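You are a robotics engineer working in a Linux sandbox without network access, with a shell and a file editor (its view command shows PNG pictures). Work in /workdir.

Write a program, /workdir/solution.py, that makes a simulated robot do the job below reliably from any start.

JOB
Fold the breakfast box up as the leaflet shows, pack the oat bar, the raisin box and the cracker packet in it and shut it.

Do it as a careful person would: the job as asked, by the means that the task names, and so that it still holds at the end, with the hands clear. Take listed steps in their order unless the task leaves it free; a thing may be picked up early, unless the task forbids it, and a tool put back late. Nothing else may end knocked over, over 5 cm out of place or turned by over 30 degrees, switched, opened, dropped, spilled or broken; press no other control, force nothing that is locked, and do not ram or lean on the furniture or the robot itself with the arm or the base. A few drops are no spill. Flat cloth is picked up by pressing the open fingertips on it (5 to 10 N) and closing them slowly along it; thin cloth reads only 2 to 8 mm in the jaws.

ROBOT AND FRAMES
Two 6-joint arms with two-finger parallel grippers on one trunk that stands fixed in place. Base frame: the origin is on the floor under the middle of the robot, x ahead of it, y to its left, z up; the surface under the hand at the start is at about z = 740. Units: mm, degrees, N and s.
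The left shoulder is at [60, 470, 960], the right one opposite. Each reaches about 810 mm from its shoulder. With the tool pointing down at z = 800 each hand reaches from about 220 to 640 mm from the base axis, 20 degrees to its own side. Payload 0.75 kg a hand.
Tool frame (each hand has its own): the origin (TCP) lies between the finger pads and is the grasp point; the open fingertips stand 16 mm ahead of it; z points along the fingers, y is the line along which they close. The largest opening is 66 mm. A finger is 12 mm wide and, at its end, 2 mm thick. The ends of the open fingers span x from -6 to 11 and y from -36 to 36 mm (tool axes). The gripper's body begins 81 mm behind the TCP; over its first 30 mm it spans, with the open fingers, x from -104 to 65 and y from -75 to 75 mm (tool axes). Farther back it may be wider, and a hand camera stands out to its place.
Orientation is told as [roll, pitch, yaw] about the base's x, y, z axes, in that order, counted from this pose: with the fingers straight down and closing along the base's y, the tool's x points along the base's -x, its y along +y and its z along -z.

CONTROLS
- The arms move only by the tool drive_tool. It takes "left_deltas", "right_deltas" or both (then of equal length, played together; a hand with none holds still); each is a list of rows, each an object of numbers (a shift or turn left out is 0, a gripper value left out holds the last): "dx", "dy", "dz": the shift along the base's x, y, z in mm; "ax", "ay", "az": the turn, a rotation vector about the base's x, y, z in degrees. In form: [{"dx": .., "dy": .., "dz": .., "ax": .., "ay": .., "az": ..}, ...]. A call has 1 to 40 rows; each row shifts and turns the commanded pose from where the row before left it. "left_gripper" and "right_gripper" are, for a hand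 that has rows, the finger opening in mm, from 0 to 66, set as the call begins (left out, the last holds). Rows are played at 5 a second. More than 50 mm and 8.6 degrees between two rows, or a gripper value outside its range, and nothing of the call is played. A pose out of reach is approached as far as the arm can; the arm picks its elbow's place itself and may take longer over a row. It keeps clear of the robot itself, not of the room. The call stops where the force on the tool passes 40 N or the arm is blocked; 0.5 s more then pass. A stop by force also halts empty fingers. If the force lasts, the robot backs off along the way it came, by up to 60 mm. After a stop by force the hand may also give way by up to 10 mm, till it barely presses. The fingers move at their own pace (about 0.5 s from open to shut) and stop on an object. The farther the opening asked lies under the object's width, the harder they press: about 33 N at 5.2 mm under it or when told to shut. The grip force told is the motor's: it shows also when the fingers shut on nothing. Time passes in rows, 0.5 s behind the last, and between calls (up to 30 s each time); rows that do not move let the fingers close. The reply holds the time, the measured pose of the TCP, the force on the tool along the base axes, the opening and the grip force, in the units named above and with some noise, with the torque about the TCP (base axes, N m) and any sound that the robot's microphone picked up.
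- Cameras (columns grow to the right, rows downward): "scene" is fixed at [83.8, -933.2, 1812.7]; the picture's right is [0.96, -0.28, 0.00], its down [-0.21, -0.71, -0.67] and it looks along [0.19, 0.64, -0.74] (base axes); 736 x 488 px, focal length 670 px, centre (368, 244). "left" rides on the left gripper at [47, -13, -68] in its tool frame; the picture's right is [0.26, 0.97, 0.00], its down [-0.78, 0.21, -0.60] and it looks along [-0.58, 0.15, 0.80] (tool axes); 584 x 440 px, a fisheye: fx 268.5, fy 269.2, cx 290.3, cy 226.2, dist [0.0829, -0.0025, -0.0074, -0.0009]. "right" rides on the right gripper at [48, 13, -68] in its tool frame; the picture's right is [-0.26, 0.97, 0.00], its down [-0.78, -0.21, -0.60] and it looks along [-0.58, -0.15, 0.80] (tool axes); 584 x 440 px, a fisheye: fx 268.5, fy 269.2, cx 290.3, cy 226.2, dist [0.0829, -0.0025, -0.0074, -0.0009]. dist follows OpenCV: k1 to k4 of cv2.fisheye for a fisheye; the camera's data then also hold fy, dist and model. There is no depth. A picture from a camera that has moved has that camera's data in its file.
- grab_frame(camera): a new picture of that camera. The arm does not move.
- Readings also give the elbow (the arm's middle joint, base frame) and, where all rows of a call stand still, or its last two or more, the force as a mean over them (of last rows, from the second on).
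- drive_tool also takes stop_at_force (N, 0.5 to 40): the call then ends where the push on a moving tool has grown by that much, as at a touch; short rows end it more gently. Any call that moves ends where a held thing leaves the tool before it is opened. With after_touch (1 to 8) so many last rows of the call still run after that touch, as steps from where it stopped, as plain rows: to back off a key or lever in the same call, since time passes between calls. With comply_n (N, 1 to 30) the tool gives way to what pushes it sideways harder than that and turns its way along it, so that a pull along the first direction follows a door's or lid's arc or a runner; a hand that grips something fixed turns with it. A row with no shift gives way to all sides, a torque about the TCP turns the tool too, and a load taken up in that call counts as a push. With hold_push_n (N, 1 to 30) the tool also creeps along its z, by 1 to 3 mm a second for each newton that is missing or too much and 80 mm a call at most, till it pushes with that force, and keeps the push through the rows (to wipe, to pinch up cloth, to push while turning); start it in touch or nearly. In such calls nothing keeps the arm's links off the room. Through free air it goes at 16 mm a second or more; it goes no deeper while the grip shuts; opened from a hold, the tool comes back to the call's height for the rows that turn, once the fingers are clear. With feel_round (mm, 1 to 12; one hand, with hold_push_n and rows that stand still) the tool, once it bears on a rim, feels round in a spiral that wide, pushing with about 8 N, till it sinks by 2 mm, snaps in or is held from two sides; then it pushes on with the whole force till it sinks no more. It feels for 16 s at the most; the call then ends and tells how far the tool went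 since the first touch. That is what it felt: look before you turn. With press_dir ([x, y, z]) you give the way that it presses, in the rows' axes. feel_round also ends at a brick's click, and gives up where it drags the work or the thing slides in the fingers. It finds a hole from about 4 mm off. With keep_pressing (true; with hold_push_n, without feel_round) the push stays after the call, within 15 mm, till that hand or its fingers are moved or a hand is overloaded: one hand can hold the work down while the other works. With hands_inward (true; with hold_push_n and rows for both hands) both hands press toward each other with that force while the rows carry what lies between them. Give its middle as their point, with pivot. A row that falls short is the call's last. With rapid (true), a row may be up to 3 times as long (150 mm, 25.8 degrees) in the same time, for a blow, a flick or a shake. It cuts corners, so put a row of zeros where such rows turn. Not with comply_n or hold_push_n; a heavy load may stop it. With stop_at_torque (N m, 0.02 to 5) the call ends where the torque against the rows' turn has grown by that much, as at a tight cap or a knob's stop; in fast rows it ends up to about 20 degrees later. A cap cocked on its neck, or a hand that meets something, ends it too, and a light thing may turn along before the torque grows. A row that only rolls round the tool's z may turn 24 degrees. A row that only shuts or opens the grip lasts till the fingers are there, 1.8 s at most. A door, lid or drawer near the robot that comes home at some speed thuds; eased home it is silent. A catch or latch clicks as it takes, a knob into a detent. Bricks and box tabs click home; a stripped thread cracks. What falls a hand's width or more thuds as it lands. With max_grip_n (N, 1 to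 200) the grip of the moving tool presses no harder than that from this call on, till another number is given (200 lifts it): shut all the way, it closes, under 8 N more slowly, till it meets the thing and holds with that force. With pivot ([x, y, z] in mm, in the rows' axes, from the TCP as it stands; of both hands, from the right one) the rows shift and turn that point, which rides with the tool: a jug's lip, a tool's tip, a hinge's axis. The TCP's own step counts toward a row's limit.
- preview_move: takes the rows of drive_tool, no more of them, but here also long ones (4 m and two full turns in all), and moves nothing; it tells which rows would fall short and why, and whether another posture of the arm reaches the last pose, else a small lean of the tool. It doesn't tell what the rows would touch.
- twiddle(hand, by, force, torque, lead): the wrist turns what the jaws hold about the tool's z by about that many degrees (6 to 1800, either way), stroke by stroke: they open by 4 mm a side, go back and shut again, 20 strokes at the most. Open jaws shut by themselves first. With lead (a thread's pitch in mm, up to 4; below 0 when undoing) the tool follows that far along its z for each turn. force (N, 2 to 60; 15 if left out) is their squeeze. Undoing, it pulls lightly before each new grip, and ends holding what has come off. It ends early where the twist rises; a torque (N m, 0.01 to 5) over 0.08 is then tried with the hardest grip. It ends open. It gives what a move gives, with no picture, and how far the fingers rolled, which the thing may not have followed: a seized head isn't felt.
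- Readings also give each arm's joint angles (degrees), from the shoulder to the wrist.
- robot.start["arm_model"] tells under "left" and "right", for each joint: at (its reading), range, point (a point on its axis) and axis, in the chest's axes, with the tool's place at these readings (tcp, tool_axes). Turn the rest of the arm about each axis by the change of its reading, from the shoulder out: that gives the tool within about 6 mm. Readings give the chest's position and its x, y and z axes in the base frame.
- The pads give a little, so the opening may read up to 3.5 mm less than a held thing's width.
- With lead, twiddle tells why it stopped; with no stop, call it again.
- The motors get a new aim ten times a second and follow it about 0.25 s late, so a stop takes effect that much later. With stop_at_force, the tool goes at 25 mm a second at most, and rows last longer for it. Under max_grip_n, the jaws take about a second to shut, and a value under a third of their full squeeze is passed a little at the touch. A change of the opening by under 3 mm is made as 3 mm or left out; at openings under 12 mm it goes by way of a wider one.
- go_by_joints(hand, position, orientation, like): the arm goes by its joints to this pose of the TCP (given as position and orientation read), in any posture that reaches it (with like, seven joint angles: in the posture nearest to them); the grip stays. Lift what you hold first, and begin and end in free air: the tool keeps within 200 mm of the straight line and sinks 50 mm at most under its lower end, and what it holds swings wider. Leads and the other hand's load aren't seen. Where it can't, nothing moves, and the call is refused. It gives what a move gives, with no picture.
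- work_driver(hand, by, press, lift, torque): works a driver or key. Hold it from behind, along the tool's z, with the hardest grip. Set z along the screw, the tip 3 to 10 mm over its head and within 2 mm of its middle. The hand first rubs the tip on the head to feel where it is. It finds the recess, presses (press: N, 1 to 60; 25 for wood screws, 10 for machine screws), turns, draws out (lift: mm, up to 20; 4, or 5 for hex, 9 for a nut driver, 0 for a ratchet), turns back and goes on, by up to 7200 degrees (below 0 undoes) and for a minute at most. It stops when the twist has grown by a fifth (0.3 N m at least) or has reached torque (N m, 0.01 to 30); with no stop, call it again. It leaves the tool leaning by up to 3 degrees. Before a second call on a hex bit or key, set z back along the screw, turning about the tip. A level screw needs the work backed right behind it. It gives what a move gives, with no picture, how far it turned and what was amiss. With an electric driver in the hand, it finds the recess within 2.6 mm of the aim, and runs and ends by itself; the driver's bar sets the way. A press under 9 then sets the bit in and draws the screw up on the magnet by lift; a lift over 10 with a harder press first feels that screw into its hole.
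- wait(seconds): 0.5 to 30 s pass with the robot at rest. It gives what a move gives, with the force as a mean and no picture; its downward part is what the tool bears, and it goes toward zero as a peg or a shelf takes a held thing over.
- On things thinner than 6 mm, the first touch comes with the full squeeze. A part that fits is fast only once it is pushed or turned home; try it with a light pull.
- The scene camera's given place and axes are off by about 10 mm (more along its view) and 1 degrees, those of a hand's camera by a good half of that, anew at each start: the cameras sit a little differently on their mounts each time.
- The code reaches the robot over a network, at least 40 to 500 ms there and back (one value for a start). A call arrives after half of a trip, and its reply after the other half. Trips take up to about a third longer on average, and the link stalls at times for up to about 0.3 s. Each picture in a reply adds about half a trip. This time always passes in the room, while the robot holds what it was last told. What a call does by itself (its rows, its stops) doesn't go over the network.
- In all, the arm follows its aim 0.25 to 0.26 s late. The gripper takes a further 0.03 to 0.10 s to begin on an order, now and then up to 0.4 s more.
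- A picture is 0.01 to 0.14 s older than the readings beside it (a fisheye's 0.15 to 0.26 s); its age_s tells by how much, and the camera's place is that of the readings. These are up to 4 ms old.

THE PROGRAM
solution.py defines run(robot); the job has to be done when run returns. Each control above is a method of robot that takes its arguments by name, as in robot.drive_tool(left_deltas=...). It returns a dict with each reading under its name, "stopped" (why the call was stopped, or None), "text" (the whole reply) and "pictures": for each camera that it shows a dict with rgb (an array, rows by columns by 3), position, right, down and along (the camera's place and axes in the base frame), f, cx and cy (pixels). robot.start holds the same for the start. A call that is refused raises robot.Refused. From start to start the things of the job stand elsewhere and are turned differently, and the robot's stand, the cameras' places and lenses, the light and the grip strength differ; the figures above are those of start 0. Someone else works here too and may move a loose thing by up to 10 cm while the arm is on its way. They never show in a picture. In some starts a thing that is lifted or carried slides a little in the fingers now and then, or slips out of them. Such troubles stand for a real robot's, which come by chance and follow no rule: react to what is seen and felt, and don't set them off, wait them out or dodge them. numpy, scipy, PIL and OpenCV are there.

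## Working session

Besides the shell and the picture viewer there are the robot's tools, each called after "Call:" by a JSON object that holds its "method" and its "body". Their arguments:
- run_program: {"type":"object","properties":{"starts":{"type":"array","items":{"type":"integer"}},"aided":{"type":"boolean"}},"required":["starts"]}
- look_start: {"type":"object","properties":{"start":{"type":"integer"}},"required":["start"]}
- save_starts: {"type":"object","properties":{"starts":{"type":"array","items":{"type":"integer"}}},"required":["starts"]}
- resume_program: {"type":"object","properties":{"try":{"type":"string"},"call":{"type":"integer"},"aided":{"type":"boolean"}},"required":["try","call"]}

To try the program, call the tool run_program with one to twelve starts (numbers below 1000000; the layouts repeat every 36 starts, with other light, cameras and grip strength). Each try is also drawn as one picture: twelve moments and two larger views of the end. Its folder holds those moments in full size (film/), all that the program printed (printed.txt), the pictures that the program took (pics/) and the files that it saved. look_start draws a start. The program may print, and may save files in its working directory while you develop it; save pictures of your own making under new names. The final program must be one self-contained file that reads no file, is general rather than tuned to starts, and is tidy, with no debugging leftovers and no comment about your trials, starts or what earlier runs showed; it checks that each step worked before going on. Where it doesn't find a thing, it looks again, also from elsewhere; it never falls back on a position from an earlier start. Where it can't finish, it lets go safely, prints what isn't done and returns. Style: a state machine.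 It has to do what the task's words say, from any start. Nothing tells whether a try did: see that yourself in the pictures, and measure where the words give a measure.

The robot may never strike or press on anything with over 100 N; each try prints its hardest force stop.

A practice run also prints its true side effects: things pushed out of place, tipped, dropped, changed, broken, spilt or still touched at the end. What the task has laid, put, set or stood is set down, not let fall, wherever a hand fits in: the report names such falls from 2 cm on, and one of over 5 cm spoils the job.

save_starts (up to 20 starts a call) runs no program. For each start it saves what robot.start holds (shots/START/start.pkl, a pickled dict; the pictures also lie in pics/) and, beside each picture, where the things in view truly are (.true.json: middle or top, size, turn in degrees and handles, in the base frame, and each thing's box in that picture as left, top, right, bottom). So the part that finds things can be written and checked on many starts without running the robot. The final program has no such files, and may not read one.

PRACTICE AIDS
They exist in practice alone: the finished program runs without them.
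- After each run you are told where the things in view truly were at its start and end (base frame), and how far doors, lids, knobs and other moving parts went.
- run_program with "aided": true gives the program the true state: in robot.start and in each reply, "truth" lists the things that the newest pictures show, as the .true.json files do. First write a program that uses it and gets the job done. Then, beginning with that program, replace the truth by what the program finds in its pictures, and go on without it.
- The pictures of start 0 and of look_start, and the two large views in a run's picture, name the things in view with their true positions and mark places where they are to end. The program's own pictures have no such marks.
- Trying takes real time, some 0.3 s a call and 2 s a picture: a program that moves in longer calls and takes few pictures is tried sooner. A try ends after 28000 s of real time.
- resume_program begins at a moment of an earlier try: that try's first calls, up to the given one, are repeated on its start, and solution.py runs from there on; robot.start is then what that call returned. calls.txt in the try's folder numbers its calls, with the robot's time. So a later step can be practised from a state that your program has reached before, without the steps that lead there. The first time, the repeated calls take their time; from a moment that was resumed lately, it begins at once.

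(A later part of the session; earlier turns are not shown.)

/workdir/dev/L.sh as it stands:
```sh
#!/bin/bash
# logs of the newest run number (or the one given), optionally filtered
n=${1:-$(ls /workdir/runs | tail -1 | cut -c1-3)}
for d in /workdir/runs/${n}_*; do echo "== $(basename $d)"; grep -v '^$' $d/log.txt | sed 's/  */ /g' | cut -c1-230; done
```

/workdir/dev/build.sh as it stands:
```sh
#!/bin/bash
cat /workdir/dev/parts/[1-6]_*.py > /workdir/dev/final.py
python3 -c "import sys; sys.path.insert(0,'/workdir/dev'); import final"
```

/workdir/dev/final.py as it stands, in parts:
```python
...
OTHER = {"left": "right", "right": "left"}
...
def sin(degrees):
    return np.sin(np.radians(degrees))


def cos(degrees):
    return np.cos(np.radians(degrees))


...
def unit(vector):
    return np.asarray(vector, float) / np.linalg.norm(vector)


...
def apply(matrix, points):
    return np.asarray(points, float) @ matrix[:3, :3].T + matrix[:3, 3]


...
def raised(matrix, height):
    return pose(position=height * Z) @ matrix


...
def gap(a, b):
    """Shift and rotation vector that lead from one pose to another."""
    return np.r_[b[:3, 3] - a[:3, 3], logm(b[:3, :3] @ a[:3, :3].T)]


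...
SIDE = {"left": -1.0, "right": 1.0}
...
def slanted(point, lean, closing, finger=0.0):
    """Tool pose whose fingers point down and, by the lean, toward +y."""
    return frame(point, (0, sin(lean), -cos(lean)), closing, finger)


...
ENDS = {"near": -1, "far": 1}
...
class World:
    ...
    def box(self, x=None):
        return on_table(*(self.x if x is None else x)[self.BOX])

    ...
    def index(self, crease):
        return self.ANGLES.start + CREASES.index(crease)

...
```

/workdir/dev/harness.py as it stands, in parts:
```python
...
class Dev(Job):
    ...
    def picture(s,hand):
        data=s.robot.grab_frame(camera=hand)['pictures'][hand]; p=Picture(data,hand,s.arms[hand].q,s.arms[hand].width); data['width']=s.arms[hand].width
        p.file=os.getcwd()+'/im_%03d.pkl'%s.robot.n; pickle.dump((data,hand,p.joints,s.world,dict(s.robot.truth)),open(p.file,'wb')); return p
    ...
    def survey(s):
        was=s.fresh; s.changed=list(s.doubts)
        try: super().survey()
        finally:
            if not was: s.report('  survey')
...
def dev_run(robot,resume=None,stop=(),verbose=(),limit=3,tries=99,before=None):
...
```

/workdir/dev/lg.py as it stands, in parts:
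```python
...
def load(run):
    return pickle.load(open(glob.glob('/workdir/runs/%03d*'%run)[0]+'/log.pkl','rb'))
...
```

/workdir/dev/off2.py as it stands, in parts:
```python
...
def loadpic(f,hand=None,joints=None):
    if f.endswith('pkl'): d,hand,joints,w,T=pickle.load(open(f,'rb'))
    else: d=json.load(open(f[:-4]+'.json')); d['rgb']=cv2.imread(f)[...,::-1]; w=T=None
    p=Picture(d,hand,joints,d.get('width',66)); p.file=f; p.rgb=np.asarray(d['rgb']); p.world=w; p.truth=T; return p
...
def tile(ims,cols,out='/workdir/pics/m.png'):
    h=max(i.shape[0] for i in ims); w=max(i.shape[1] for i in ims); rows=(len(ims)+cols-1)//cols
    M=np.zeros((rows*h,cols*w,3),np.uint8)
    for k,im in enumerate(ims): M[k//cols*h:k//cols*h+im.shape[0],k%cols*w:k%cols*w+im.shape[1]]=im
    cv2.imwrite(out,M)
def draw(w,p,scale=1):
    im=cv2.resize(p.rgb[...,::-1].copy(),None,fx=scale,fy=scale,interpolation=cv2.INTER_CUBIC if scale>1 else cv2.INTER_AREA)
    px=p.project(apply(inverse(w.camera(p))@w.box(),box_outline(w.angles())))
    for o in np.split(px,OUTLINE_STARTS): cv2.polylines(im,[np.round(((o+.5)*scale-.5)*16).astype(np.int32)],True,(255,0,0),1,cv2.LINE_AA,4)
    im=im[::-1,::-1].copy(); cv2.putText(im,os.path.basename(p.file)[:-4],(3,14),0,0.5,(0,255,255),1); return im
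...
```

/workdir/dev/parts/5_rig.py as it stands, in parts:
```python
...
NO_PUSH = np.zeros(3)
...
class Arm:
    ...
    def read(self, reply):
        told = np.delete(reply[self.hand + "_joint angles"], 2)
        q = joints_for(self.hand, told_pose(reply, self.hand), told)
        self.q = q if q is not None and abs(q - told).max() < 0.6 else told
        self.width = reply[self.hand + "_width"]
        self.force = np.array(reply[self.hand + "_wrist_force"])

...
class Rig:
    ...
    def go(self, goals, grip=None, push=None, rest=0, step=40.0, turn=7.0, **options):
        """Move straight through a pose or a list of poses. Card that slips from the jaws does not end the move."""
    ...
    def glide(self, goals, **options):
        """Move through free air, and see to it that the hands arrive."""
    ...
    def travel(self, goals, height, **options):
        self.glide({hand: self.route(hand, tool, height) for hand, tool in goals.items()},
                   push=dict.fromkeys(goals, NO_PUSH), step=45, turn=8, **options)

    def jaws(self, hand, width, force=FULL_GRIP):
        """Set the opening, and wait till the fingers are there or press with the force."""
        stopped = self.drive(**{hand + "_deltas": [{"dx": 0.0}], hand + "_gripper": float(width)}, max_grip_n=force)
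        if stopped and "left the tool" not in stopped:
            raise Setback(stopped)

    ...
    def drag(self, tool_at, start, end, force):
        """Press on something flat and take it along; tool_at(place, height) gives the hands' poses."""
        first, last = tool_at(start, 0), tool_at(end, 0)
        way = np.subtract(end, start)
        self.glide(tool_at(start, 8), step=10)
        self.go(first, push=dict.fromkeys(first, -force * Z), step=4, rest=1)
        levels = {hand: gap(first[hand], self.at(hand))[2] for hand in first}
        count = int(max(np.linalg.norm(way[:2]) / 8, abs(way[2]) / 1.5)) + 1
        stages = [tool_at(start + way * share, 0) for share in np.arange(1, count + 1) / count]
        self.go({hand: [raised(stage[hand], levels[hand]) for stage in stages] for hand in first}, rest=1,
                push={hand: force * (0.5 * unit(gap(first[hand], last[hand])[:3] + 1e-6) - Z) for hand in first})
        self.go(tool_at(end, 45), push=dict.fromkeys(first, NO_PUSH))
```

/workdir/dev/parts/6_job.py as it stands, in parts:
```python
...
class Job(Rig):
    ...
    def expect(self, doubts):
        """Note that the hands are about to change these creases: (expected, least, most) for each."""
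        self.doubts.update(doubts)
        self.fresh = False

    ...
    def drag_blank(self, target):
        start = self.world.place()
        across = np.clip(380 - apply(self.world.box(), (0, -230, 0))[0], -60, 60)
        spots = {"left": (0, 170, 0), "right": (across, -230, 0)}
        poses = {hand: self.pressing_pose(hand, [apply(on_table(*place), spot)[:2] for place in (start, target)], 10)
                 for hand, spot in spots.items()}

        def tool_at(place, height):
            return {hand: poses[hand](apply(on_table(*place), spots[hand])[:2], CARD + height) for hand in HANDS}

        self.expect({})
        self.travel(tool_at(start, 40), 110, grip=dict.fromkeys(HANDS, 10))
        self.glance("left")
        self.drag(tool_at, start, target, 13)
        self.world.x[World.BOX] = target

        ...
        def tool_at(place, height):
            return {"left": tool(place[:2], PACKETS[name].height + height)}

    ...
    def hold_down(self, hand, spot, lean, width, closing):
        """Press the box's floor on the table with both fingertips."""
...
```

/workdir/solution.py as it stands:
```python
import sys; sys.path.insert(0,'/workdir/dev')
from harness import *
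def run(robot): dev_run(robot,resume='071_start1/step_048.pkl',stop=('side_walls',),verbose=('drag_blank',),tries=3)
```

Call:
{"method": "resume_program", "body": {"try": "runs/071_start1", "call": 48, "aided": true}}

```text
start 1: the program ran to its end; ended at 164 s after 46 calls; force stops 3, the hardest at 44 N; side effects: none; picture: runs/074_start1/film.png
truly, at the start (base frame, mm): breakfast box middle [297.0, -42.0, 741.0], turned 159.0 degrees; oat bar middle [374.0, 444.0, 750.0], turned -178.0 degrees; breakfast box inside top [296.0, -44.0, 743.0], turned 159.0 degrees; raisin box middle [284.0, 334.0, 749.0], turned -128.0 degrees; cracker packet middle [483.0, 199.0, 750.0], turned -101.0 degrees; breakfast box left side middle [409.0, -86.0, 741.0], turned to 0.0 degrees (shut 90.0, open 0.0); breakfast box front wall middle [342.0, 75.0, 741.0], turned to -0.0 degrees (shut 90.0, open 0.0); breakfast box left front ear middle [455.0, 33.0, 741.0], turned to -0.0 degrees (shut 90.0, open 0.0); breakfast box wall top middle [352.0, 100.0, 741.0], turned to -0.0 degrees (shut 90.0, open 0.0); breakfast box inner wall middle [362.0, 126.0, 741.0], turned to 0.0 degrees (shut 90.0, open 0.0); breakfast box back wall middle [251.0, -160.0, 741.0], turned to -0.0 degrees (shut 90.0, open 0.0); breakfast box right side middle [184.0, 1.0, 741.0], turned to 0.0 degrees (shut 90.0, open 0.0); breakfast box left back ear middle [364.0, -203.0, 741.0], turned to 0.0 degrees (shut 90.0, open 0.0); breakfast box right front ear middle [231.0, 120.0, 741.0], turned to -0.0 degrees (shut 90.0, open 0.0); breakfast box right back ear middle [139.0, -115.0, 741.0], turned to 0.0 degrees (shut 90.0, open 0.0); breakfast box lid middle [208.0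, -272.0, 741.0], turned to 0.0 degrees (shut 90.0, open 0.0)
truly, at the end (base frame, mm): breakfast box middle [307.0, -27.0, 742.0], turned 160.0 degrees; oat bar middle [374.0, 444.0, 750.0], turned -178.0 degrees; breakfast box inside top [306.0, -28.0, 743.0], turned 160.0 degrees; raisin box middle [284.0, 334.0, 749.0], turned -128.0 degrees; cracker packet middle [390.0, 336.0, 750.0], turned 180.0 degrees; breakfast box left lid wing middle [324.0, -299.0, 742.0], turned to 0.5 degrees (shut 90.0, open 0.0); breakfast box front wall middle [350.0, 91.0, 742.0], turned to -0.1 degrees (shut 90.0, open 0.0); breakfast box right front ear middle [238.0, 135.0, 742.0], turned to 0.1 degrees (shut 90.0, open 0.0); breakfast box wall top middle [360.0, 117.0, 742.0], turned to 0.0 degrees (shut 90.0, open 0.0); breakfast box inner wall middle [369.0, 142.0, 742.0], turned to 0.3 degrees (shut 90.0, open 0.0); breakfast box right side middle [193.0, 15.0, 742.0], turned to -0.0 degrees (shut 90.0, open 0.0); breakfast box left back ear middle [376.0, -186.0, 742.0], turned to 0.2 degrees (shut 90.0, open 0.0); breakfast box left front ear middle [464.0, 51.0, 742.0], turned to 0.1 degrees (shut 90.0, open 0.0); breakfast box lid middle [221.0, -258.0, 741.0], turned to 0.1 degrees (shut 90.0, open 0.0); breakfast box lid flap middle [181.0, -366.0, 742.0], turned to 0.6 degrees (shut 90.0, open 0.0); breakfast box left side middle [420.0, -68.0, 742.0], turned to 0.0 degrees (shut 90.0, open 0.0)
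truly, parts that move: breakfast box left side turns from 90 (shut) to 0 (open) degrees: 0 at the start, 0 to 0 on the way, 0 at the end; breakfast box front wall turns from 90 (shut) to 0 (open) degrees: -0 at the start, -0.3 to -0 on the way, -0.1 at the end; breakfast box left front ear turns from 90 (shut) to 0 (open) degrees: -0 at the start, -0 to 0.1 on the way, 0.1 at the end; breakfast box wall top turns from 90 (shut) to 0 (open) degrees: -0 at the start, -0.3 to -0 on the way, 0 at the end; breakfast box inner wall turns from 90 (shut) to 0 (open) degrees: 0 at the start, 0 to 0.5 on the way, 0.3 at the end; breakfast box back wall turns from 90 (shut) to 0 (open) degrees: -0 at the start, -0.1 to -0 on the way, -0 at the end; breakfast box right side turns from 90 (shut) to 0 (open) degrees: 0 at the start, 0 to 0 on the way, -0 at the end; breakfast box left back ear turns from 90 (shut) to 0 (open) degrees: 0 at the start, 0 to 0.2 on the way, 0.2 at the end
Setback at laying the blank out: stopped in row 3 (right hand): the force on the tool passed its limit at 44 N (the readings are from after the stop); the commanded pose is now the measured one
Setback at laying the blank out: stopped in row 3 (right hand): the force on the tool passed its limit at 40 N (the readings are from after the stop); the commanded pose is now the measured one
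Setback at laying the blank out: stopped in row 3 (right hand): the force on the tool passed its limit at 40 N (the readings are from after the stop); the commanded pose is now the measured one
Gave up (laying the blank out: 3 tries). Not done: laying the blank out, the side walls, the ears, the front wall, moving the tray, the back wall, the lid's wings, the lid's flap, packing, shutting the lid.
```

```bash
cd /workdir; dev/L.sh
```

```text
== 074_start1
LAY_OUT 48
 blank 51 t89 [300 -39 -21] err [3.4 3.2 0.4] 174/176
 > drag_blank
 drag_blank:11 52 l [-0.8 170 43] e [-0.8 0.4 -0.4] F [1, -1, 2] w10 r [61 -232 42] e [0.8 -1.7 -1.0] F [1, 1, 4] w9 297.0 -42.0
 drag_blank:13 54 l [0.2 171 10.8] e [0.2 1.1 -0.2] F [0, 1, 3] w10 r [59 -232 9.6] e [-1.1 -1.8 -1.4] F [0, 2, 4] w9 297.0 -42.0
 drag_blank:13 55 l [-1.4 172 5.4] e [-1.4 2.1 2.4] F [-8, 5, 23] w10 r [57 -235 2.2] e [-2.5 -4.9 -0.8] F [-1, -2, 25] w9 297.0 -42.0
 STOP 56 stopped in row 3 (right hand): the force on the tool passed its limit at 44 N (the readings are from after the stop); the commanded pose is now the me
PRINT Setback at laying the blank out: stopped in row 3 (right hand): the force on the tool passed its limit at 44 N (the readings are from after the stop); the commanded pose is now the measured one
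 > let_go
LAY_OUT 60
 blank 64 t112 [304 -33 -21] err [3.2 3.1 0.4] 114/118
 > drag_blank
 drag_blank:11 65 l [-1.1 171 45] e [-1.1 0.7 2.2] F [1, -1, 4] w10 r [60 -230 38] e [-0.1 -0.1 -4.7] F [1, 1, 4] w10 300.0 -37.0
 drag_blank:13 67 l [-0.1 170 11.7] e [-0.1 0.2 0.7] F [1, 0, 4] w10 r [59 -231 9.7] e [-0.9 -1.3 -1.3] F [0, 1, 4] w10 300.0 -37.0
 drag_blank:13 68 l [-2.2 172 5.4] e [-2.2 1.5 2.4] F [-5, 2, 21] w10 r [57 -235 2.2] e [-2.6 -4.3 -0.8] F [0, 0, 25] w10 300.0 -37.0
 STOP 69 stopped in row 3 (right hand): the force on the tool passed its limit at 40 N (the readings are from after the stop); the commanded pose is now the me
PRINT Setback at laying the blank out: stopped in row 3 (right hand): the force on the tool passed its limit at 40 N (the readings are from after the stop); the commanded pose is now the measured one
 > let_go
LAY_OUT 73
 blank 77 t136 [307 -28 -20] err [3.1 3.5 0.5] 115/118
 > drag_blank
 drag_blank:11 78 l [-0.1 171 45] e [-0.1 0.8 1.6] F [-1, 0, 3] w10 r [59 -231 42] e [-1.5 -1.2 -0.7] F [2, 2, 4] w10 304.0 -32.0
 drag_blank:13 80 l [-0.3 170 11.3] e [-0.3 0.4 0.3] F [0, -1, 4] w10 r [59 -229 10.3] e [-0.8 0.7 -0.7] F [1, 3, 3] w10 304.0 -32.0
 drag_blank:13 81 l [-1.9 171 5.5] e [-1.9 1.0 2.5] F [0, -1, 26] w10 r [58 -234 2.1] e [-2.2 -3.7 -0.9] F [-2, -1, 23] w10 304.0 -32.0
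 STOP 82 stopped in row 3 (right hand): the force on the tool passed its limit at 40 N (the readings are from after the stop); the commanded pose is now the me
PRINT Setback at laying the blank out: stopped in row 3 (right hand): the force on the tool passed its limit at 40 N (the readings are from after the stop); the commanded pose is now the measured one
 > let_go
LAY_OUT 86
 blank 90 t159 [309 -24 -19.9] err [2.6 2.9 0.4] 119/120
 > let_go
PRINT Gave up (laying the blank out: 3 tries). Not done: laying the blank out, the side walls, the ears, the front wall, moving the tray, the back wall, the lid's wings, the lid's flap, packing, shutting the lid.
END 94 t 164.2
```

```bash
cd /workdir; python3 - <<'E'
p='dev/parts/5_rig.py'; s=open(p).read()
a=s.index("        count = int(max(np.linalg.norm(way[:2]) / 8, abs(way[2]) / 1.5)) + 1")
s=s[:a]+'''        count = int(max(np.linalg.norm(way[:2]) / 8, abs(way[2]) / 1.5)) + 2
        stages = [tool_at(start + way * share, 0) for share in np.arange(1, count + 1) / count]
        push = {hand: force * (0.6 * unit(gap(first[hand], last[hand])[:3] + 1e-6) - Z) for hand in first}
        for part in [stages[:1]] + [stages[k:k + 4] for k in range(1, count, 4)]:
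            self.go({hand: [raised(stage[hand], levels[hand]) for stage in part] for hand in first}, push=push)
        self.go(tool_at(end, 45), push=dict.fromkeys(first, NO_PUSH))


'''
open(p,'w').write(s)
p='dev/parts/6_job.py'; s=open(p).read()
s=s.replace("self.drag(tool_at, start, target, 13)","self.drag(tool_at, start, target, 9)")
open(p,'w').write(s)
E
bash dev/build.sh; sed -i 's/tries=3/tries=2/' solution.py
```

```text
(no output)
```

Call:
{"method": "resume_program", "body": {"try": "runs/071_start1", "call": 48, "aided": true}}

```text
start 1: the program ran to its end; ended at 140 s after 33 calls; force stops 1, the hardest at 40 N; side effects: none; picture: runs/075_start1/film.png
truly, at the start (base frame, mm): breakfast box middle [297.0, -42.0, 741.0], turned 159.0 degrees; oat bar middle [374.0, 444.0, 750.0], turned -178.0 degrees; breakfast box inside top [296.0, -44.0, 743.0], turned 159.0 degrees; raisin box middle [284.0, 334.0, 749.0], turned -128.0 degrees; cracker packet middle [483.0, 199.0, 750.0], turned -101.0 degrees; breakfast box left side middle [409.0, -86.0, 741.0], turned to 0.0 degrees (shut 90.0, open 0.0); breakfast box front wall middle [342.0, 75.0, 741.0], turned to -0.0 degrees (shut 90.0, open 0.0); breakfast box left front ear middle [455.0, 33.0, 741.0], turned to -0.0 degrees (shut 90.0, open 0.0); breakfast box wall top middle [352.0, 100.0, 741.0], turned to -0.0 degrees (shut 90.0, open 0.0); breakfast box inner wall middle [362.0, 126.0, 741.0], turned to 0.0 degrees (shut 90.0, open 0.0); breakfast box back wall middle [251.0, -160.0, 741.0], turned to -0.0 degrees (shut 90.0, open 0.0); breakfast box right side middle [184.0, 1.0, 741.0], turned to 0.0 degrees (shut 90.0, open 0.0); breakfast box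 left back ear middle [364.0, -203.0, 741.0], turned to 0.0 degrees (shut 90.0, open 0.0); breakfast box right front ear middle [231.0, 120.0, 741.0], turned to -0.0 degrees (shut 90.0, open 0.0); breakfast box right back ear middle [139.0, -115.0, 741.0], turned to 0.0 degrees (shut 90.0, open 0.0); breakfast box lid middle [208.0, -272.0, 741.0], turned to 0.0 degrees (shut 90.0, open 0.0)
truly, at the end (base frame, mm): breakfast box middle [390.0, -57.0, 742.0], turned 175.0 degrees; oat bar middle [374.0, 444.0, 750.0], turned -178.0 degrees; breakfast box inside top [390.0, -58.0, 743.0], turned 175.0 degrees; raisin box middle [284.0, 334.0, 749.0], turned -128.0 degrees; cracker packet middle [390.0, 336.0, 750.0], turned 180.0 degrees; breakfast box lid flap middle [359.0, -418.0, 742.0], turned to 0.4 degrees (shut 90.0, open 0.0); breakfast box lid middle [369.0, -302.0, 741.0], turned to 0.0 degrees (shut 90.0, open 0.0); breakfast box right front ear middle [281.0, 80.0, 742.0], turned to 0.0 degrees (shut 90.0, open 0.0); breakfast box left lid wing middle [480.0, -315.0, 742.0], turned to 0.4 degrees (shut 90.0, open 0.0); breakfast box wall top middle [403.0, 96.0, 742.0], turned to -0.2 degrees (shut 90.0, open 0.0); breakfast box front wall middle [401.0, 69.0, 742.0], turned to -0.0 degrees (shut 90.0, open 0.0); breakfast box inner wall middle [405.0, 123.0, 742.0], turned to 0.2 degrees (shut 90.0, open 0.0); breakfast box right lid wing middle [259.0, -296.0, 742.0], turned to 0.2 degrees (shut 90.0, open 0.0); breakfast box right side middle [270.0, -47.0, 742.0], turned to 0.0 degrees (shut 90.0, open 0.0); breakfast box back wall middle [379.0, -182.0, 742.0], turned to -0.0 degrees (shut 90.0, open 0.0); breakfast box left back ear middle [500.0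, -192.0, 742.0], turned to 0.1 degrees (shut 90.0, open 0.0)
truly, parts that move: breakfast box left side turns from 90 (shut) to 0 (open) degrees: 0 at the start, 0 to 0.1 on the way, 0.1 at the end; breakfast box front wall turns from 90 (shut) to 0 (open) degrees: -0 at the start, -0.1 to -0 on the way, -0 at the end; breakfast box left front ear turns from 90 (shut) to 0 (open) degrees: -0 at the start, -0 to 0.1 on the way, 0.1 at the end; breakfast box wall top turns from 90 (shut) to 0 (open) degrees: -0 at the start, -0.3 to -0 on the way, -0.2 at the end; breakfast box inner wall turns from 90 (shut) to 0 (open) degrees: 0 at the start, 0 to 0.4 on the way, 0.2 at the end; breakfast box back wall turns from 90 (shut) to 0 (open) degrees: -0 at the start, -0.1 to -0 on the way, -0 at the end; breakfast box right side turns from 90 (shut) to 0 (open) degrees: 0 at the start, 0 to 0 on the way, 0 at the end; breakfast box left back ear turns from 90 (shut) to 0 (open) degrees: 0 at the start, 0 to 0.1 on the way, 0.1 at the end
Setback at laying the blank out: stopped in row 1 (right hand): the force on the tool passed its limit at 40 N (the readings are from after the stop); the commanded pose is now the measured one
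Gave up (laying the blank out: 2 tries). Not done: laying the blank out, the side walls, the ears, the front wall, moving the tray, the back wall, the lid's wings, the lid's flap, packing, shutting the lid.
```

```bash
cd /workdir; dev/L.sh
```

```text
== 075_start1
LAY_OUT 48
 blank 51 t89 [300 -39 -21] err [3.4 3.2 0.4] 174/176
 > drag_blank
 drag_blank:11 52 l [-0.8 170 43] e [-0.8 0.4 -0.4] F [1, -1, 2] w10 r [61 -232 42] e [0.8 -1.7 -1.0] F [1, 1, 4] w9 297.0 -42.0
 drag_blank:13 54 l [0.2 171 10.8] e [0.2 1.1 -0.2] F [0, 1, 3] w10 r [59 -232 9.6] e [-1.1 -1.8 -1.4] F [0, 2, 4] w9 297.0 -42.0
 drag_blank:13 55 l [-1.1 172 5.4] e [-1.1 1.9 2.4] F [-2, 2, 23] w10 r [57 -234 2.1] e [-2.6 -3.7 -0.9] F [0, 0, 22] w9 297.0 -42.0
 STOP 56 stopped in row 1 (right hand): the force on the tool passed its limit at 40 N (the readings are from after the stop); the commanded pose is now the me
PRINT Setback at laying the blank out: stopped in row 1 (right hand): the force on the tool passed its limit at 40 N (the readings are from after the stop); the commanded pose is now the measured one
 > let_go
LAY_OUT 60
 blank 64 t112 [305 -34 -21] err [3.1 3.5 0.4] 111/116
 > drag_blank
 drag_blank:11 65 l [-2.3 171 45] e [-2.4 1.4 2.0] F [0, -1, 3] w10 r [59 -230 39] e [-0.6 -0.4 -4.0] F [1, 2, 4] w10 302.0 -38.0
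 drag_blank:13 67 l [-3.7 171 9.1] e [-3.6 0.8 -1.9] F [-4, 2, 3] w10 r [59 -232 9.8] e [-0.9 -1.6 -1.2] F [1, 2, 4] w10 302.0 -38.0
 drag_blank:13 68 l [-3.7 171 5.3] e [-3.6 1.1 2.3] F [-7, 3, 20] w10 r [58 -233 2.1] e [-2.3 -3.3 -1.0] F [-1, -1, 20] w10 302.0 -38.0
 drag_blank:13 69 l [4.6 174 5.5] e [2.3 2.7 0.2] F [-8, 4, 8] w9 r [67 -229 2.2] e [-4.9 -1.7 0.2] F [-10, -12, 20] w10 311.0 -38.0
 drag_blank:13 70 l [15.3 176 5.7] e [3.7 2.7 0.5] F [-9, 5, 10] w10 r [114 -216 2.1] e [-5.1 1.0 -0.0] F [-11, -9, 17] w10 337.0 -42.0
 drag_blank:13 71 l [24 175 5.8] e [3.0 0.8 0.5] F [-10, 3, 9] w10 r [163 -202 1.8] e [-2.8 0.9 -0.3] F [-10, -8, 11] w10 359.0 -48.0
 drag_blank:13 72 l [33 173 5.6] e [2.8 -0.5 0.4] F [-11, 5, 11] w10 r [209 -187 1.4] e [-2.0 0.5 -0.6] F [-9, -8, 12] w10 380.0 -54.0
 drag_blank:13 73 l [38 172 5.5] e [1.9 -0.6 0.3] F [-10, 3, 9] w10 r [232 -178 1.3] e [-1.9 1.1 -0.7] F [-11, -8, 11] w10 390.0 -57.0
 drag_blank:13 74 l [36 174 47] e [0.8 1.2 -1.5] F [-1, 1, -5] w10 r [234 -182 43] e [0.6 -2.0 -4.6] F [-1, 0, -6] w10 390.0 -57.0
LAY_OUT 74
 blank 77 t133 [392 -53 -4.6] err [2.0 3.3 0.2] 154/155
 > let_go
PRINT Gave up (laying the blank out: 2 tries). Not done: laying the blank out, the side walls, the ears, the front wall, moving the tray, the back wall, the lid's wings, the lid's flap, packing, shutting the lid.
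END 81 t 139.6
```

```bash
cd /workdir; python3 - <<'E'
p='dev/parts/5_rig.py'; s=open(p).read()
s=s.replace("for part in [stages[:1]] + [stages[k:k + 4] for k in range(1, count, 4)]:","for part in (stages[:2], stages[2:]):")
s=s.replace("abs(way[2]) / 1.5)) + 2","abs(way[2]) / 1.5)) + 3")
open(p,'w').write(s)
p='dev/parts/6_job.py'; s=open(p).read()
s=s.replace('''        across = np.clip(380 - apply(self.world.box(), (0, -230, 0))[0], -60, 60)
        spots = {"left": (0, 170, 0), "right": (across, -230, 0)}''','''        across = np.clip(400 - apply(self.world.box(), (0, -165, 0))[0], -70, 70)
        spots = {"left": (0, 170, 0), "right": (across, -165, 0)}''')
s=s.replace("self.drag(tool_at, start, target, 9)","self.drag(tool_at, start, target, 8)")
open(p,'w').write(s)
E
bash dev/build.sh; cat > solution.py <<'E'
import sys; sys.path.insert(0,'/workdir/dev')
from harness import *
def run(robot): dev_run(robot,resume='071_start5/step_258.pkl',stop=('pack',),verbose=(),tries=5)
E
```

```text
(no output)
```

Call:
{"method": "resume_program", "body": {"try": "runs/071_start5", "call": 258, "aided": true}}

```text
start 5: the program ran to its end; ended at 622 s after 71 calls; force stops 0; side effects: none; picture: runs/076_start5/film.png
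truly, at the start (base frame, mm): breakfast box middle [337.0, -155.0, 741.0], turned -165.0 degrees; oat bar middle [391.0, 140.0, 750.0], turned -165.0 degrees; breakfast box inside top [337.0, -157.0, 743.0], turned -165.0 degrees; raisin box middle [546.0, 119.0, 749.0], turned -85.0 degrees; cracker packet middle [448.0, 251.0, 750.0], turned -105.0 degrees; breakfast box inner wall middle [291.0, 19.0, 741.0], turned to 0.0 degrees (shut 90.0, open 0.0); breakfast box right side middle [220.0, -186.0, 741.0], turned to 0.0 degrees (shut 90.0, open 0.0); breakfast box wall top middle [297.0, -7.0, 741.0], turned to 0.0 degrees (shut 90.0, open 0.0); breakfast box front wall middle [304.0, -34.0, 741.0], turned to -0.0 degrees (shut 90.0, open 0.0); breakfast box back wall middle [369.0, -277.0, 741.0], turned to -0.0 degrees (shut 90.0, open 0.0); breakfast box left side middle [453.0, -124.0, 741.0], turned to 0.0 degrees (shut 90.0, open 0.0); breakfast box left front ear middle [420.0, -1.0, 741.0], turned to -0.0 degrees (shut 90.0, open 0.0); breakfast box right front ear middle [187.0, -63.0, 741.0], turned to -0.0 degrees (shut 90.0, open 0.0); breakfast box right back ear middle [252.0, -307.0, 741.0], turned to 0.0 degrees (shut 90.0, open 0.0); breakfast box left back ear middle [485.0, -245.0, 741.0], turned to 0.0 degrees (shut 90.0, open 0.0); breakfast box lid middle [400.0, -393.0, 741.0], turned to 0.0 degrees (shut 90.0, open 0.0)
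truly, at the end (base frame, mm): breakfast box middle [387.0, -45.0, 741.0], turned -178.0 degrees; oat bar middle [478.0, 354.0, 750.0], turned -180.0 degrees; breakfast box inside top [387.0, -47.0, 743.0], turned -178.0 degrees; raisin box middle [590.0, 356.0, 749.0], turned -1.0 degrees; cracker packet middle [359.0, 343.0, 750.0], turned 180.0 degrees; breakfast box inner wall middle [380.0, 135.0, 742.0], turned to 0.1 degrees (shut 90.0, open 0.0); breakfast box right back ear middle [293.0, -174.0, 765.0], turned to -4.3 degrees (shut 90.0, open 0.0); breakfast box lid middle [395.0, -291.0, 742.0], turned to -0.0 degrees (shut 90.0, open 0.0); breakfast box wall top middle [381.0, 108.0, 742.0], turned to -0.1 degrees (shut 90.0, open 0.0); breakfast box back wall middle [391.0, -171.0, 742.0], turned to 0.0 degrees (shut 90.0, open 0.0); breakfast box front wall middle [382.0, 81.0, 742.0], turned to 0.6 degrees (shut 90.0, open 0.0); breakfast box right front ear middle [267.0, 71.0, 766.0], turned to -40.4 degrees (shut 90.0, open 0.0); breakfast box right lid wing middle [285.0, -298.0, 742.0], turned to 0.3 degrees (shut 90.0, open 0.0); breakfast box left front ear middle [500.0, 80.0, 763.0], turned to -39.0 degrees (shut 90.0, open 0.0); breakfast box left back ear middle [507.0, -160.0, 763.0], turned to -39.1 degrees (shut 90.0, open 0.0); breakfast box left lid wing middle [506.0, -290.0, 742.0], turned to 0.4 degrees (shut 90.0, open 0.0)
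truly, parts that move: breakfast box inner wall turns from 90 (shut) to 0 (open) degrees: 0 at the start, 0 to 0.1 on the way, 0.1 at the end; breakfast box right side turns from 90 (shut) to 0 (open) degrees: 0 at the start, 0 to 105.3 on the way, 90.3 at the end; breakfast box wall top turns from 90 (shut) to 0 (open) degrees: 0 at the start, -0.1 to 0 on the way, -0.1 at the end; breakfast box front wall turns from 90 (shut) to 0 (open) degrees: -0 at the start, -0 to 1.8 on the way, 0.6 at the end; breakfast box back wall turns from 90 (shut) to 0 (open) degrees: -0 at the start, -7.7 to 0.2 on the way, 0 at the end; breakfast box left side turns from 90 (shut) to 0 (open) degrees: 0 at the start, 0 to 90.6 on the way, 82.8 at the end; breakfast box left front ear turns from 90 (shut) to 0 (open) degrees: -0 at the start, -40.2 to -0 on the way, -39 at the end; breakfast box right front ear turns from 90 (shut) to 0 (open) degrees: -0 at the start, -40.7 to -0 on the way, -40.4 at the end
Gave up (back ears: 5 tries). Not done: the ears, the front wall, moving the tray, the back wall, the lid's wings, the lid's flap, packing, shutting the lid.
```

```bash
cd /workdir; dev/L.sh
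```

```text
== 076_start5
EARS 258
 survey 261 t459 [379 -47 0.1] err [0.4 3.1 -0.2] 305/341
 > fold_ears right back ['near', 'far']
EARS 280
 survey 283 t515 [402 -32 5.5] err [0.5 3.5 -0.2] 339/372 nbe -4/-4.3 fbe -37/-39.2
 > move_box
EARS 290
 survey 293 t537 [383 -44 1.0] err [0.4 3.3 -0.2] 304/335
 > fold_ears right back ['near', 'far']
EARS 312
 survey 315 t592 [408 -30 5.9] err [1.0 3.3 -0.3] 335/367 nbe -4/-4.3 fbe -38/-39.2
 > move_box
EARS 322
 survey 325 t616 [387 -42 1.9] err [0.9 3.3 -0.2] 318/349
 > let_go
PRINT Gave up (back ears: 5 tries). Not done: the ears, the front wall, moving the tray, the back wall, the lid's wings, the lid's flap, packing, shutting the lid.
END 329 t 621.5
```

```bash
cd /workdir; cat > solution.py <<'E'
import sys; sys.path.insert(0,'/workdir/dev')
from harness import *
def exp(J):
    J.survey(); hand='right'; pair='back'; end='near'
    box, s = J.world.box(), -SIDE[hand]
    J.expect({f"{end} {pair} ear": (87, -45, 120),'near side':(90,0,100)})
    J.hold_down(OTHER[hand], (0, -45 * s), 10, 60, X * s)
    def tool(out, along, opening, height=22):
        return box @ slanted((ENDS[end] * (out + opening / 2), s * along, height), -22 * s, -X * s)
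    def arc(angle, opening, height=22):
        out = 96.5 - 36 * sin(angle) + 12 * max(0, cos(angle)) + 6 * (angle < -60)
        return tool(out, 98.2 + 36 * cos(angle) + 6 * sin(max(angle, 0)), opening, height)
    J.travel({hand: arc(-65, 0, 75)}, 75, grip={hand: 0})
    J.glide({hand: arc(-65, 0)}, step=25)
    J.go({hand: [arc(angle, 0) for angle in np.linspace(-50, 0, 4)] + [arc(40, 54)]}, step=15)
    J.jaws(hand, 54); J.picture(hand)
    for a in (40,55,68,82,95):
        J.go({hand: arc(a,54)}, step=15); J.picture(hand)
    raise KeyboardInterrupt
def run(robot): dev_run(robot,resume='071_start5/step_258.pkl',verbose=('exp',),before=exp)
E
```

```text
(no output)
```

Call:
{"method": "resume_program", "body": {"try": "runs/071_start5", "call": 258, "aided": true}}

```text
start 5: the program ran to its end; ended at 491 s after 21 calls; force stops 1, the hardest at 40 N; side effects: early box is still touched; early box right back ear is still touched; picture: runs/077_start5/film.png
truly, at the start (base frame, mm): breakfast box middle [337.0, -155.0, 741.0], turned -165.0 degrees; oat bar middle [391.0, 140.0, 750.0], turned -165.0 degrees; breakfast box inside top [337.0, -157.0, 743.0], turned -165.0 degrees; raisin box middle [546.0, 119.0, 749.0], turned -85.0 degrees; cracker packet middle [448.0, 251.0, 750.0], turned -105.0 degrees; breakfast box inner wall middle [291.0, 19.0, 741.0], turned to 0.0 degrees (shut 90.0, open 0.0); breakfast box right side middle [220.0, -186.0, 741.0], turned to 0.0 degrees (shut 90.0, open 0.0); breakfast box wall top middle [297.0, -7.0, 741.0], turned to 0.0 degrees (shut 90.0, open 0.0); breakfast box front wall middle [304.0, -34.0, 741.0], turned to -0.0 degrees (shut 90.0, open 0.0); breakfast box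 back wall middle [369.0, -277.0, 741.0], turned to -0.0 degrees (shut 90.0, open 0.0); breakfast box left side middle [453.0, -124.0, 741.0], turned to 0.0 degrees (shut 90.0, open 0.0); breakfast box left front ear middle [420.0, -1.0, 741.0], turned to -0.0 degrees (shut 90.0, open 0.0); breakfast box right front ear middle [187.0, -63.0, 741.0], turned to -0.0 degrees (shut 90.0, open 0.0); breakfast box right back ear middle [252.0, -307.0, 741.0], turned to 0.0 degrees (shut 90.0, open 0.0); breakfast box left back ear middle [485.0, -245.0, 741.0], turned to 0.0 degrees (shut 90.0, open 0.0); breakfast box lid middle [400.0, -393.0, 741.0], turned to 0.0 degrees (shut 90.0, open 0.0)
truly, at the end (base frame, mm): breakfast box middle [396.0, -38.0, 744.0], turned -178.0 degrees; oat bar middle [478.0, 354.0, 750.0], turned -180.0 degrees; breakfast box inside top [396.0, -40.0, 746.0], turned -178.0 degrees; raisin box middle [590.0, 356.0, 749.0], turned -1.0 degrees; cracker packet middle [359.0, 343.0, 750.0], turned 180.0 degrees; breakfast box right back ear middle [322.0, -163.0, 766.0], turned to 25.6 degrees (shut 90.0, open 0.0); breakfast box front wall middle [392.0, 87.0, 742.0], turned to 1.7 degrees (shut 90.0, open 0.0); breakfast box wall top middle [391.0, 115.0, 742.0], turned to -0.1 degrees (shut 90.0, open 0.0); breakfast box right side middle [308.0, -40.0, 767.0], turned to 109.2 degrees (shut 90.0, open 0.0); breakfast box left side middle [492.0, -35.0, 768.0], turned to 90.6 degrees (shut 90.0, open 0.0); breakfast box back wall middle [400.0, -164.0, 744.0], turned to -8.0 degrees (shut 90.0, open 0.0); breakfast box right lid wing middle [293.0, -291.0, 742.0], turned to 0.4 degrees (shut 90.0, open 0.0); breakfast box inner wall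 middle [391.0, 142.0, 742.0], turned to 0.1 degrees (shut 90.0, open 0.0); breakfast box right front ear middle [286.0, 79.0, 770.0], turned to -40.7 degrees (shut 90.0, open 0.0); breakfast box left front ear middle [507.0, 87.0, 765.0], turned to -38.8 degrees (shut 90.0, open 0.0); breakfast box lid middle [404.0, -284.0, 741.0], turned to 6.5 degrees (shut 90.0, open 0.0)
truly, parts that move: breakfast box inner wall turns from 90 (shut) to 0 (open) degrees: 0 at the start, 0 to 0.1 on the way, 0.1 at the end; breakfast box right side turns from 90 (shut) to 0 (open) degrees: 0 at the start, 0 to 110 on the way, 109.2 at the end; breakfast box wall top turns from 90 (shut) to 0 (open) degrees: 0 at the start, -0.1 to 0 on the way, -0.1 at the end; breakfast box front wall turns from 90 (shut) to 0 (open) degrees: -0 at the start, -0 to 1.7 on the way, 1.7 at the end; breakfast box back wall turns from 90 (shut) to 0 (open) degrees: -0 at the start, -8.2 to -0 on the way, -8 at the end; breakfast box left side turns from 90 (shut) to 0 (open) degrees: 0 at the start, 0 to 90.6 on the way, 90.6 at the end; breakfast box left front ear turns from 90 (shut) to 0 (open) degrees: -0 at the start, -38.8 to -0 on the way, -38.8 at the end; breakfast box right front ear turns from 90 (shut) to 0 (open) degrees: -0 at the start, -40.7 to -0 on the way, -40.7 at the end
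```

```bash
cd /workdir; dev/L.sh; cat > dev/show.py <<'E'
import sys; from off2 import *
d=sorted(glob.glob('/workdir/runs/%s*'%sys.argv[1]))[0]; fs=sorted(glob.glob(d+'/im_*.pkl'))
sel=[f for f in fs if int(f[-7:-4]) in map(int,sys.argv[3].split(','))] if ',' in sys.argv[3] else fs[-int(sys.argv[3]):]
ims=[]
for f in sel:
    p=loadpic(f); w=p.world; o=d+'/obs_%03d.pkl'
    for k in (0,1):
        if os.path.exists(o%(int(f[-7:-4])+k)): w=pickle.load(open(o%(int(f[-7:-4])+k),'rb'))[-1]; break
    ims.append(draw(w,p,float(sys.argv[4]) if len(sys.argv)>4 else 1))
tile(ims,int(sys.argv[2]))
E
cd dev; python3 show.py 077 3 6 0.8
```

```text
== 077_start5
 survey 261 t459 [379 -47 0.2] err [0.5 3.2 -0.2] 300/340
 exp:10 266 r [-141 -114 74] e [-0.7 -0.5 -0.6] F [2, 1, 4] w0 nbe=-40.9 ns=90.2 379.0 -50.0
 exp:11 267 r [-141 -114 23] e [-0.9 -0.6 0.6] F [2, 1, 3] w0 nbe=-40.1 ns=90.2 379.0 -50.0
 exp:12 268 r [-110 -131 21] e [-0.8 -1.5 -1.1] F [-5, -5, 2] w0 nbe=0.2 ns=90.4 379.0 -50.0
 exp:15 271 r [-112 -129 21] e [-2.7 0.3 -1.1] F [-7, -7, 7] w53 nbe=24.8 ns=105.5 380.0 -50.0
 exp:15 273 r [-108 -128 21] e [-7.4 -4.2 -1.1] F [-15, -16, 15] w52 nbe=25.3 ns=110.0 380.0 -50.0
 exp:15 275 r [-100 -125 21] e [-5.2 -7.4 -1.4] F [-18, -21, 19] w52 nbe=25.4 ns=109.8 387.0 -46.0
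 exp:15 277 r [-93 -120 21] e [-3.0 -10.5 -1.2] F [-19, -26, 25] w52 nbe=25.5 ns=109.6 393.0 -41.0
 STOP 279 stopped in row 1 (right hand): the force on the tool passed its limit at 40 N (the readings are from after the stop); the commanded pose is now the me
Traceback (most recent call last):
 File "/workdir/dev/harness.py", line 98, in dev_run
 if before: before(J)
 ~~~~~~^^^
 File "solution.py", line 18, in exp
 J.go({hand: arc(a,54)}, step=15); J.picture(hand)
 ~~~~^^^^^^^^^^^^^^^^^^^^^^^^^^^^
 File "/workdir/dev/harness.py", line 66, in go
 super().go(goals,*a,**kw)
 ~~~~~~~~~~^^^^^^^^^^^^^^^
 File "/workdir/dev/final.py", line 841, in go
 raise Setback(stopped)
final.Setback: stopped in row 1 (right hand): the force on the tool passed its limit at 40 N (the readings are from after the stop); the commanded pose is now the measured one
END 279 t 491.3
```

View /workdir/pics/m.png

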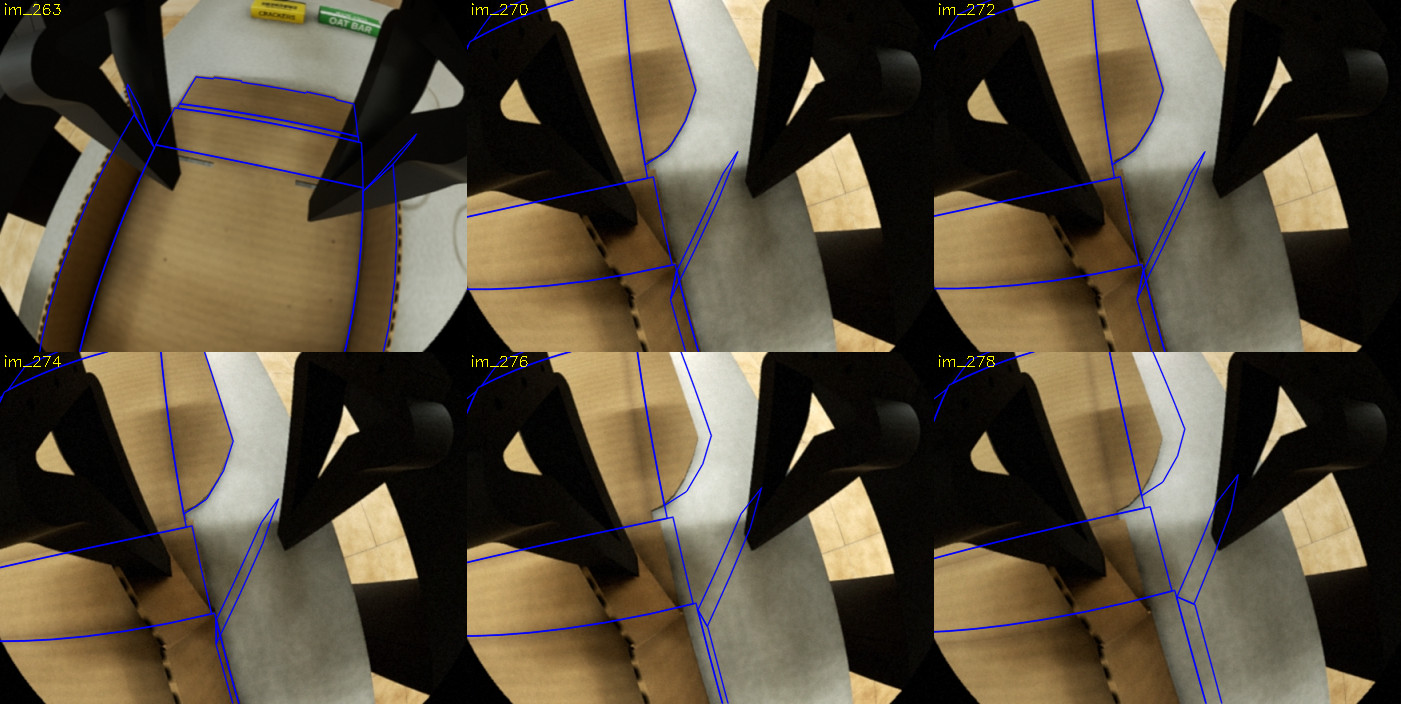

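```bash
cd /workdir/dev; cat > t22.py <<'E'
from off2 import *
ims=[]
for f in ('071_start1/im_302','071_start1/im_303'):
    p=loadpic('/workdir/runs/'+f+'.pkl')
    L=np.log(p.light+4); th=cv2.morphologyEx(L,cv2.MORPH_BLACKHAT,np.ones((7,7)))*~p.hidden
    ims+=[p.rgb[::-1,::-1,::-1].copy(), cv2.cvtColor(np.clip(th*400,0,255).astype(np.uint8)[::-1,::-1],cv2.COLOR_GRAY2BGR)]
tile(ims,2)
E
python3 t22.py
```

```text
(no output)
```

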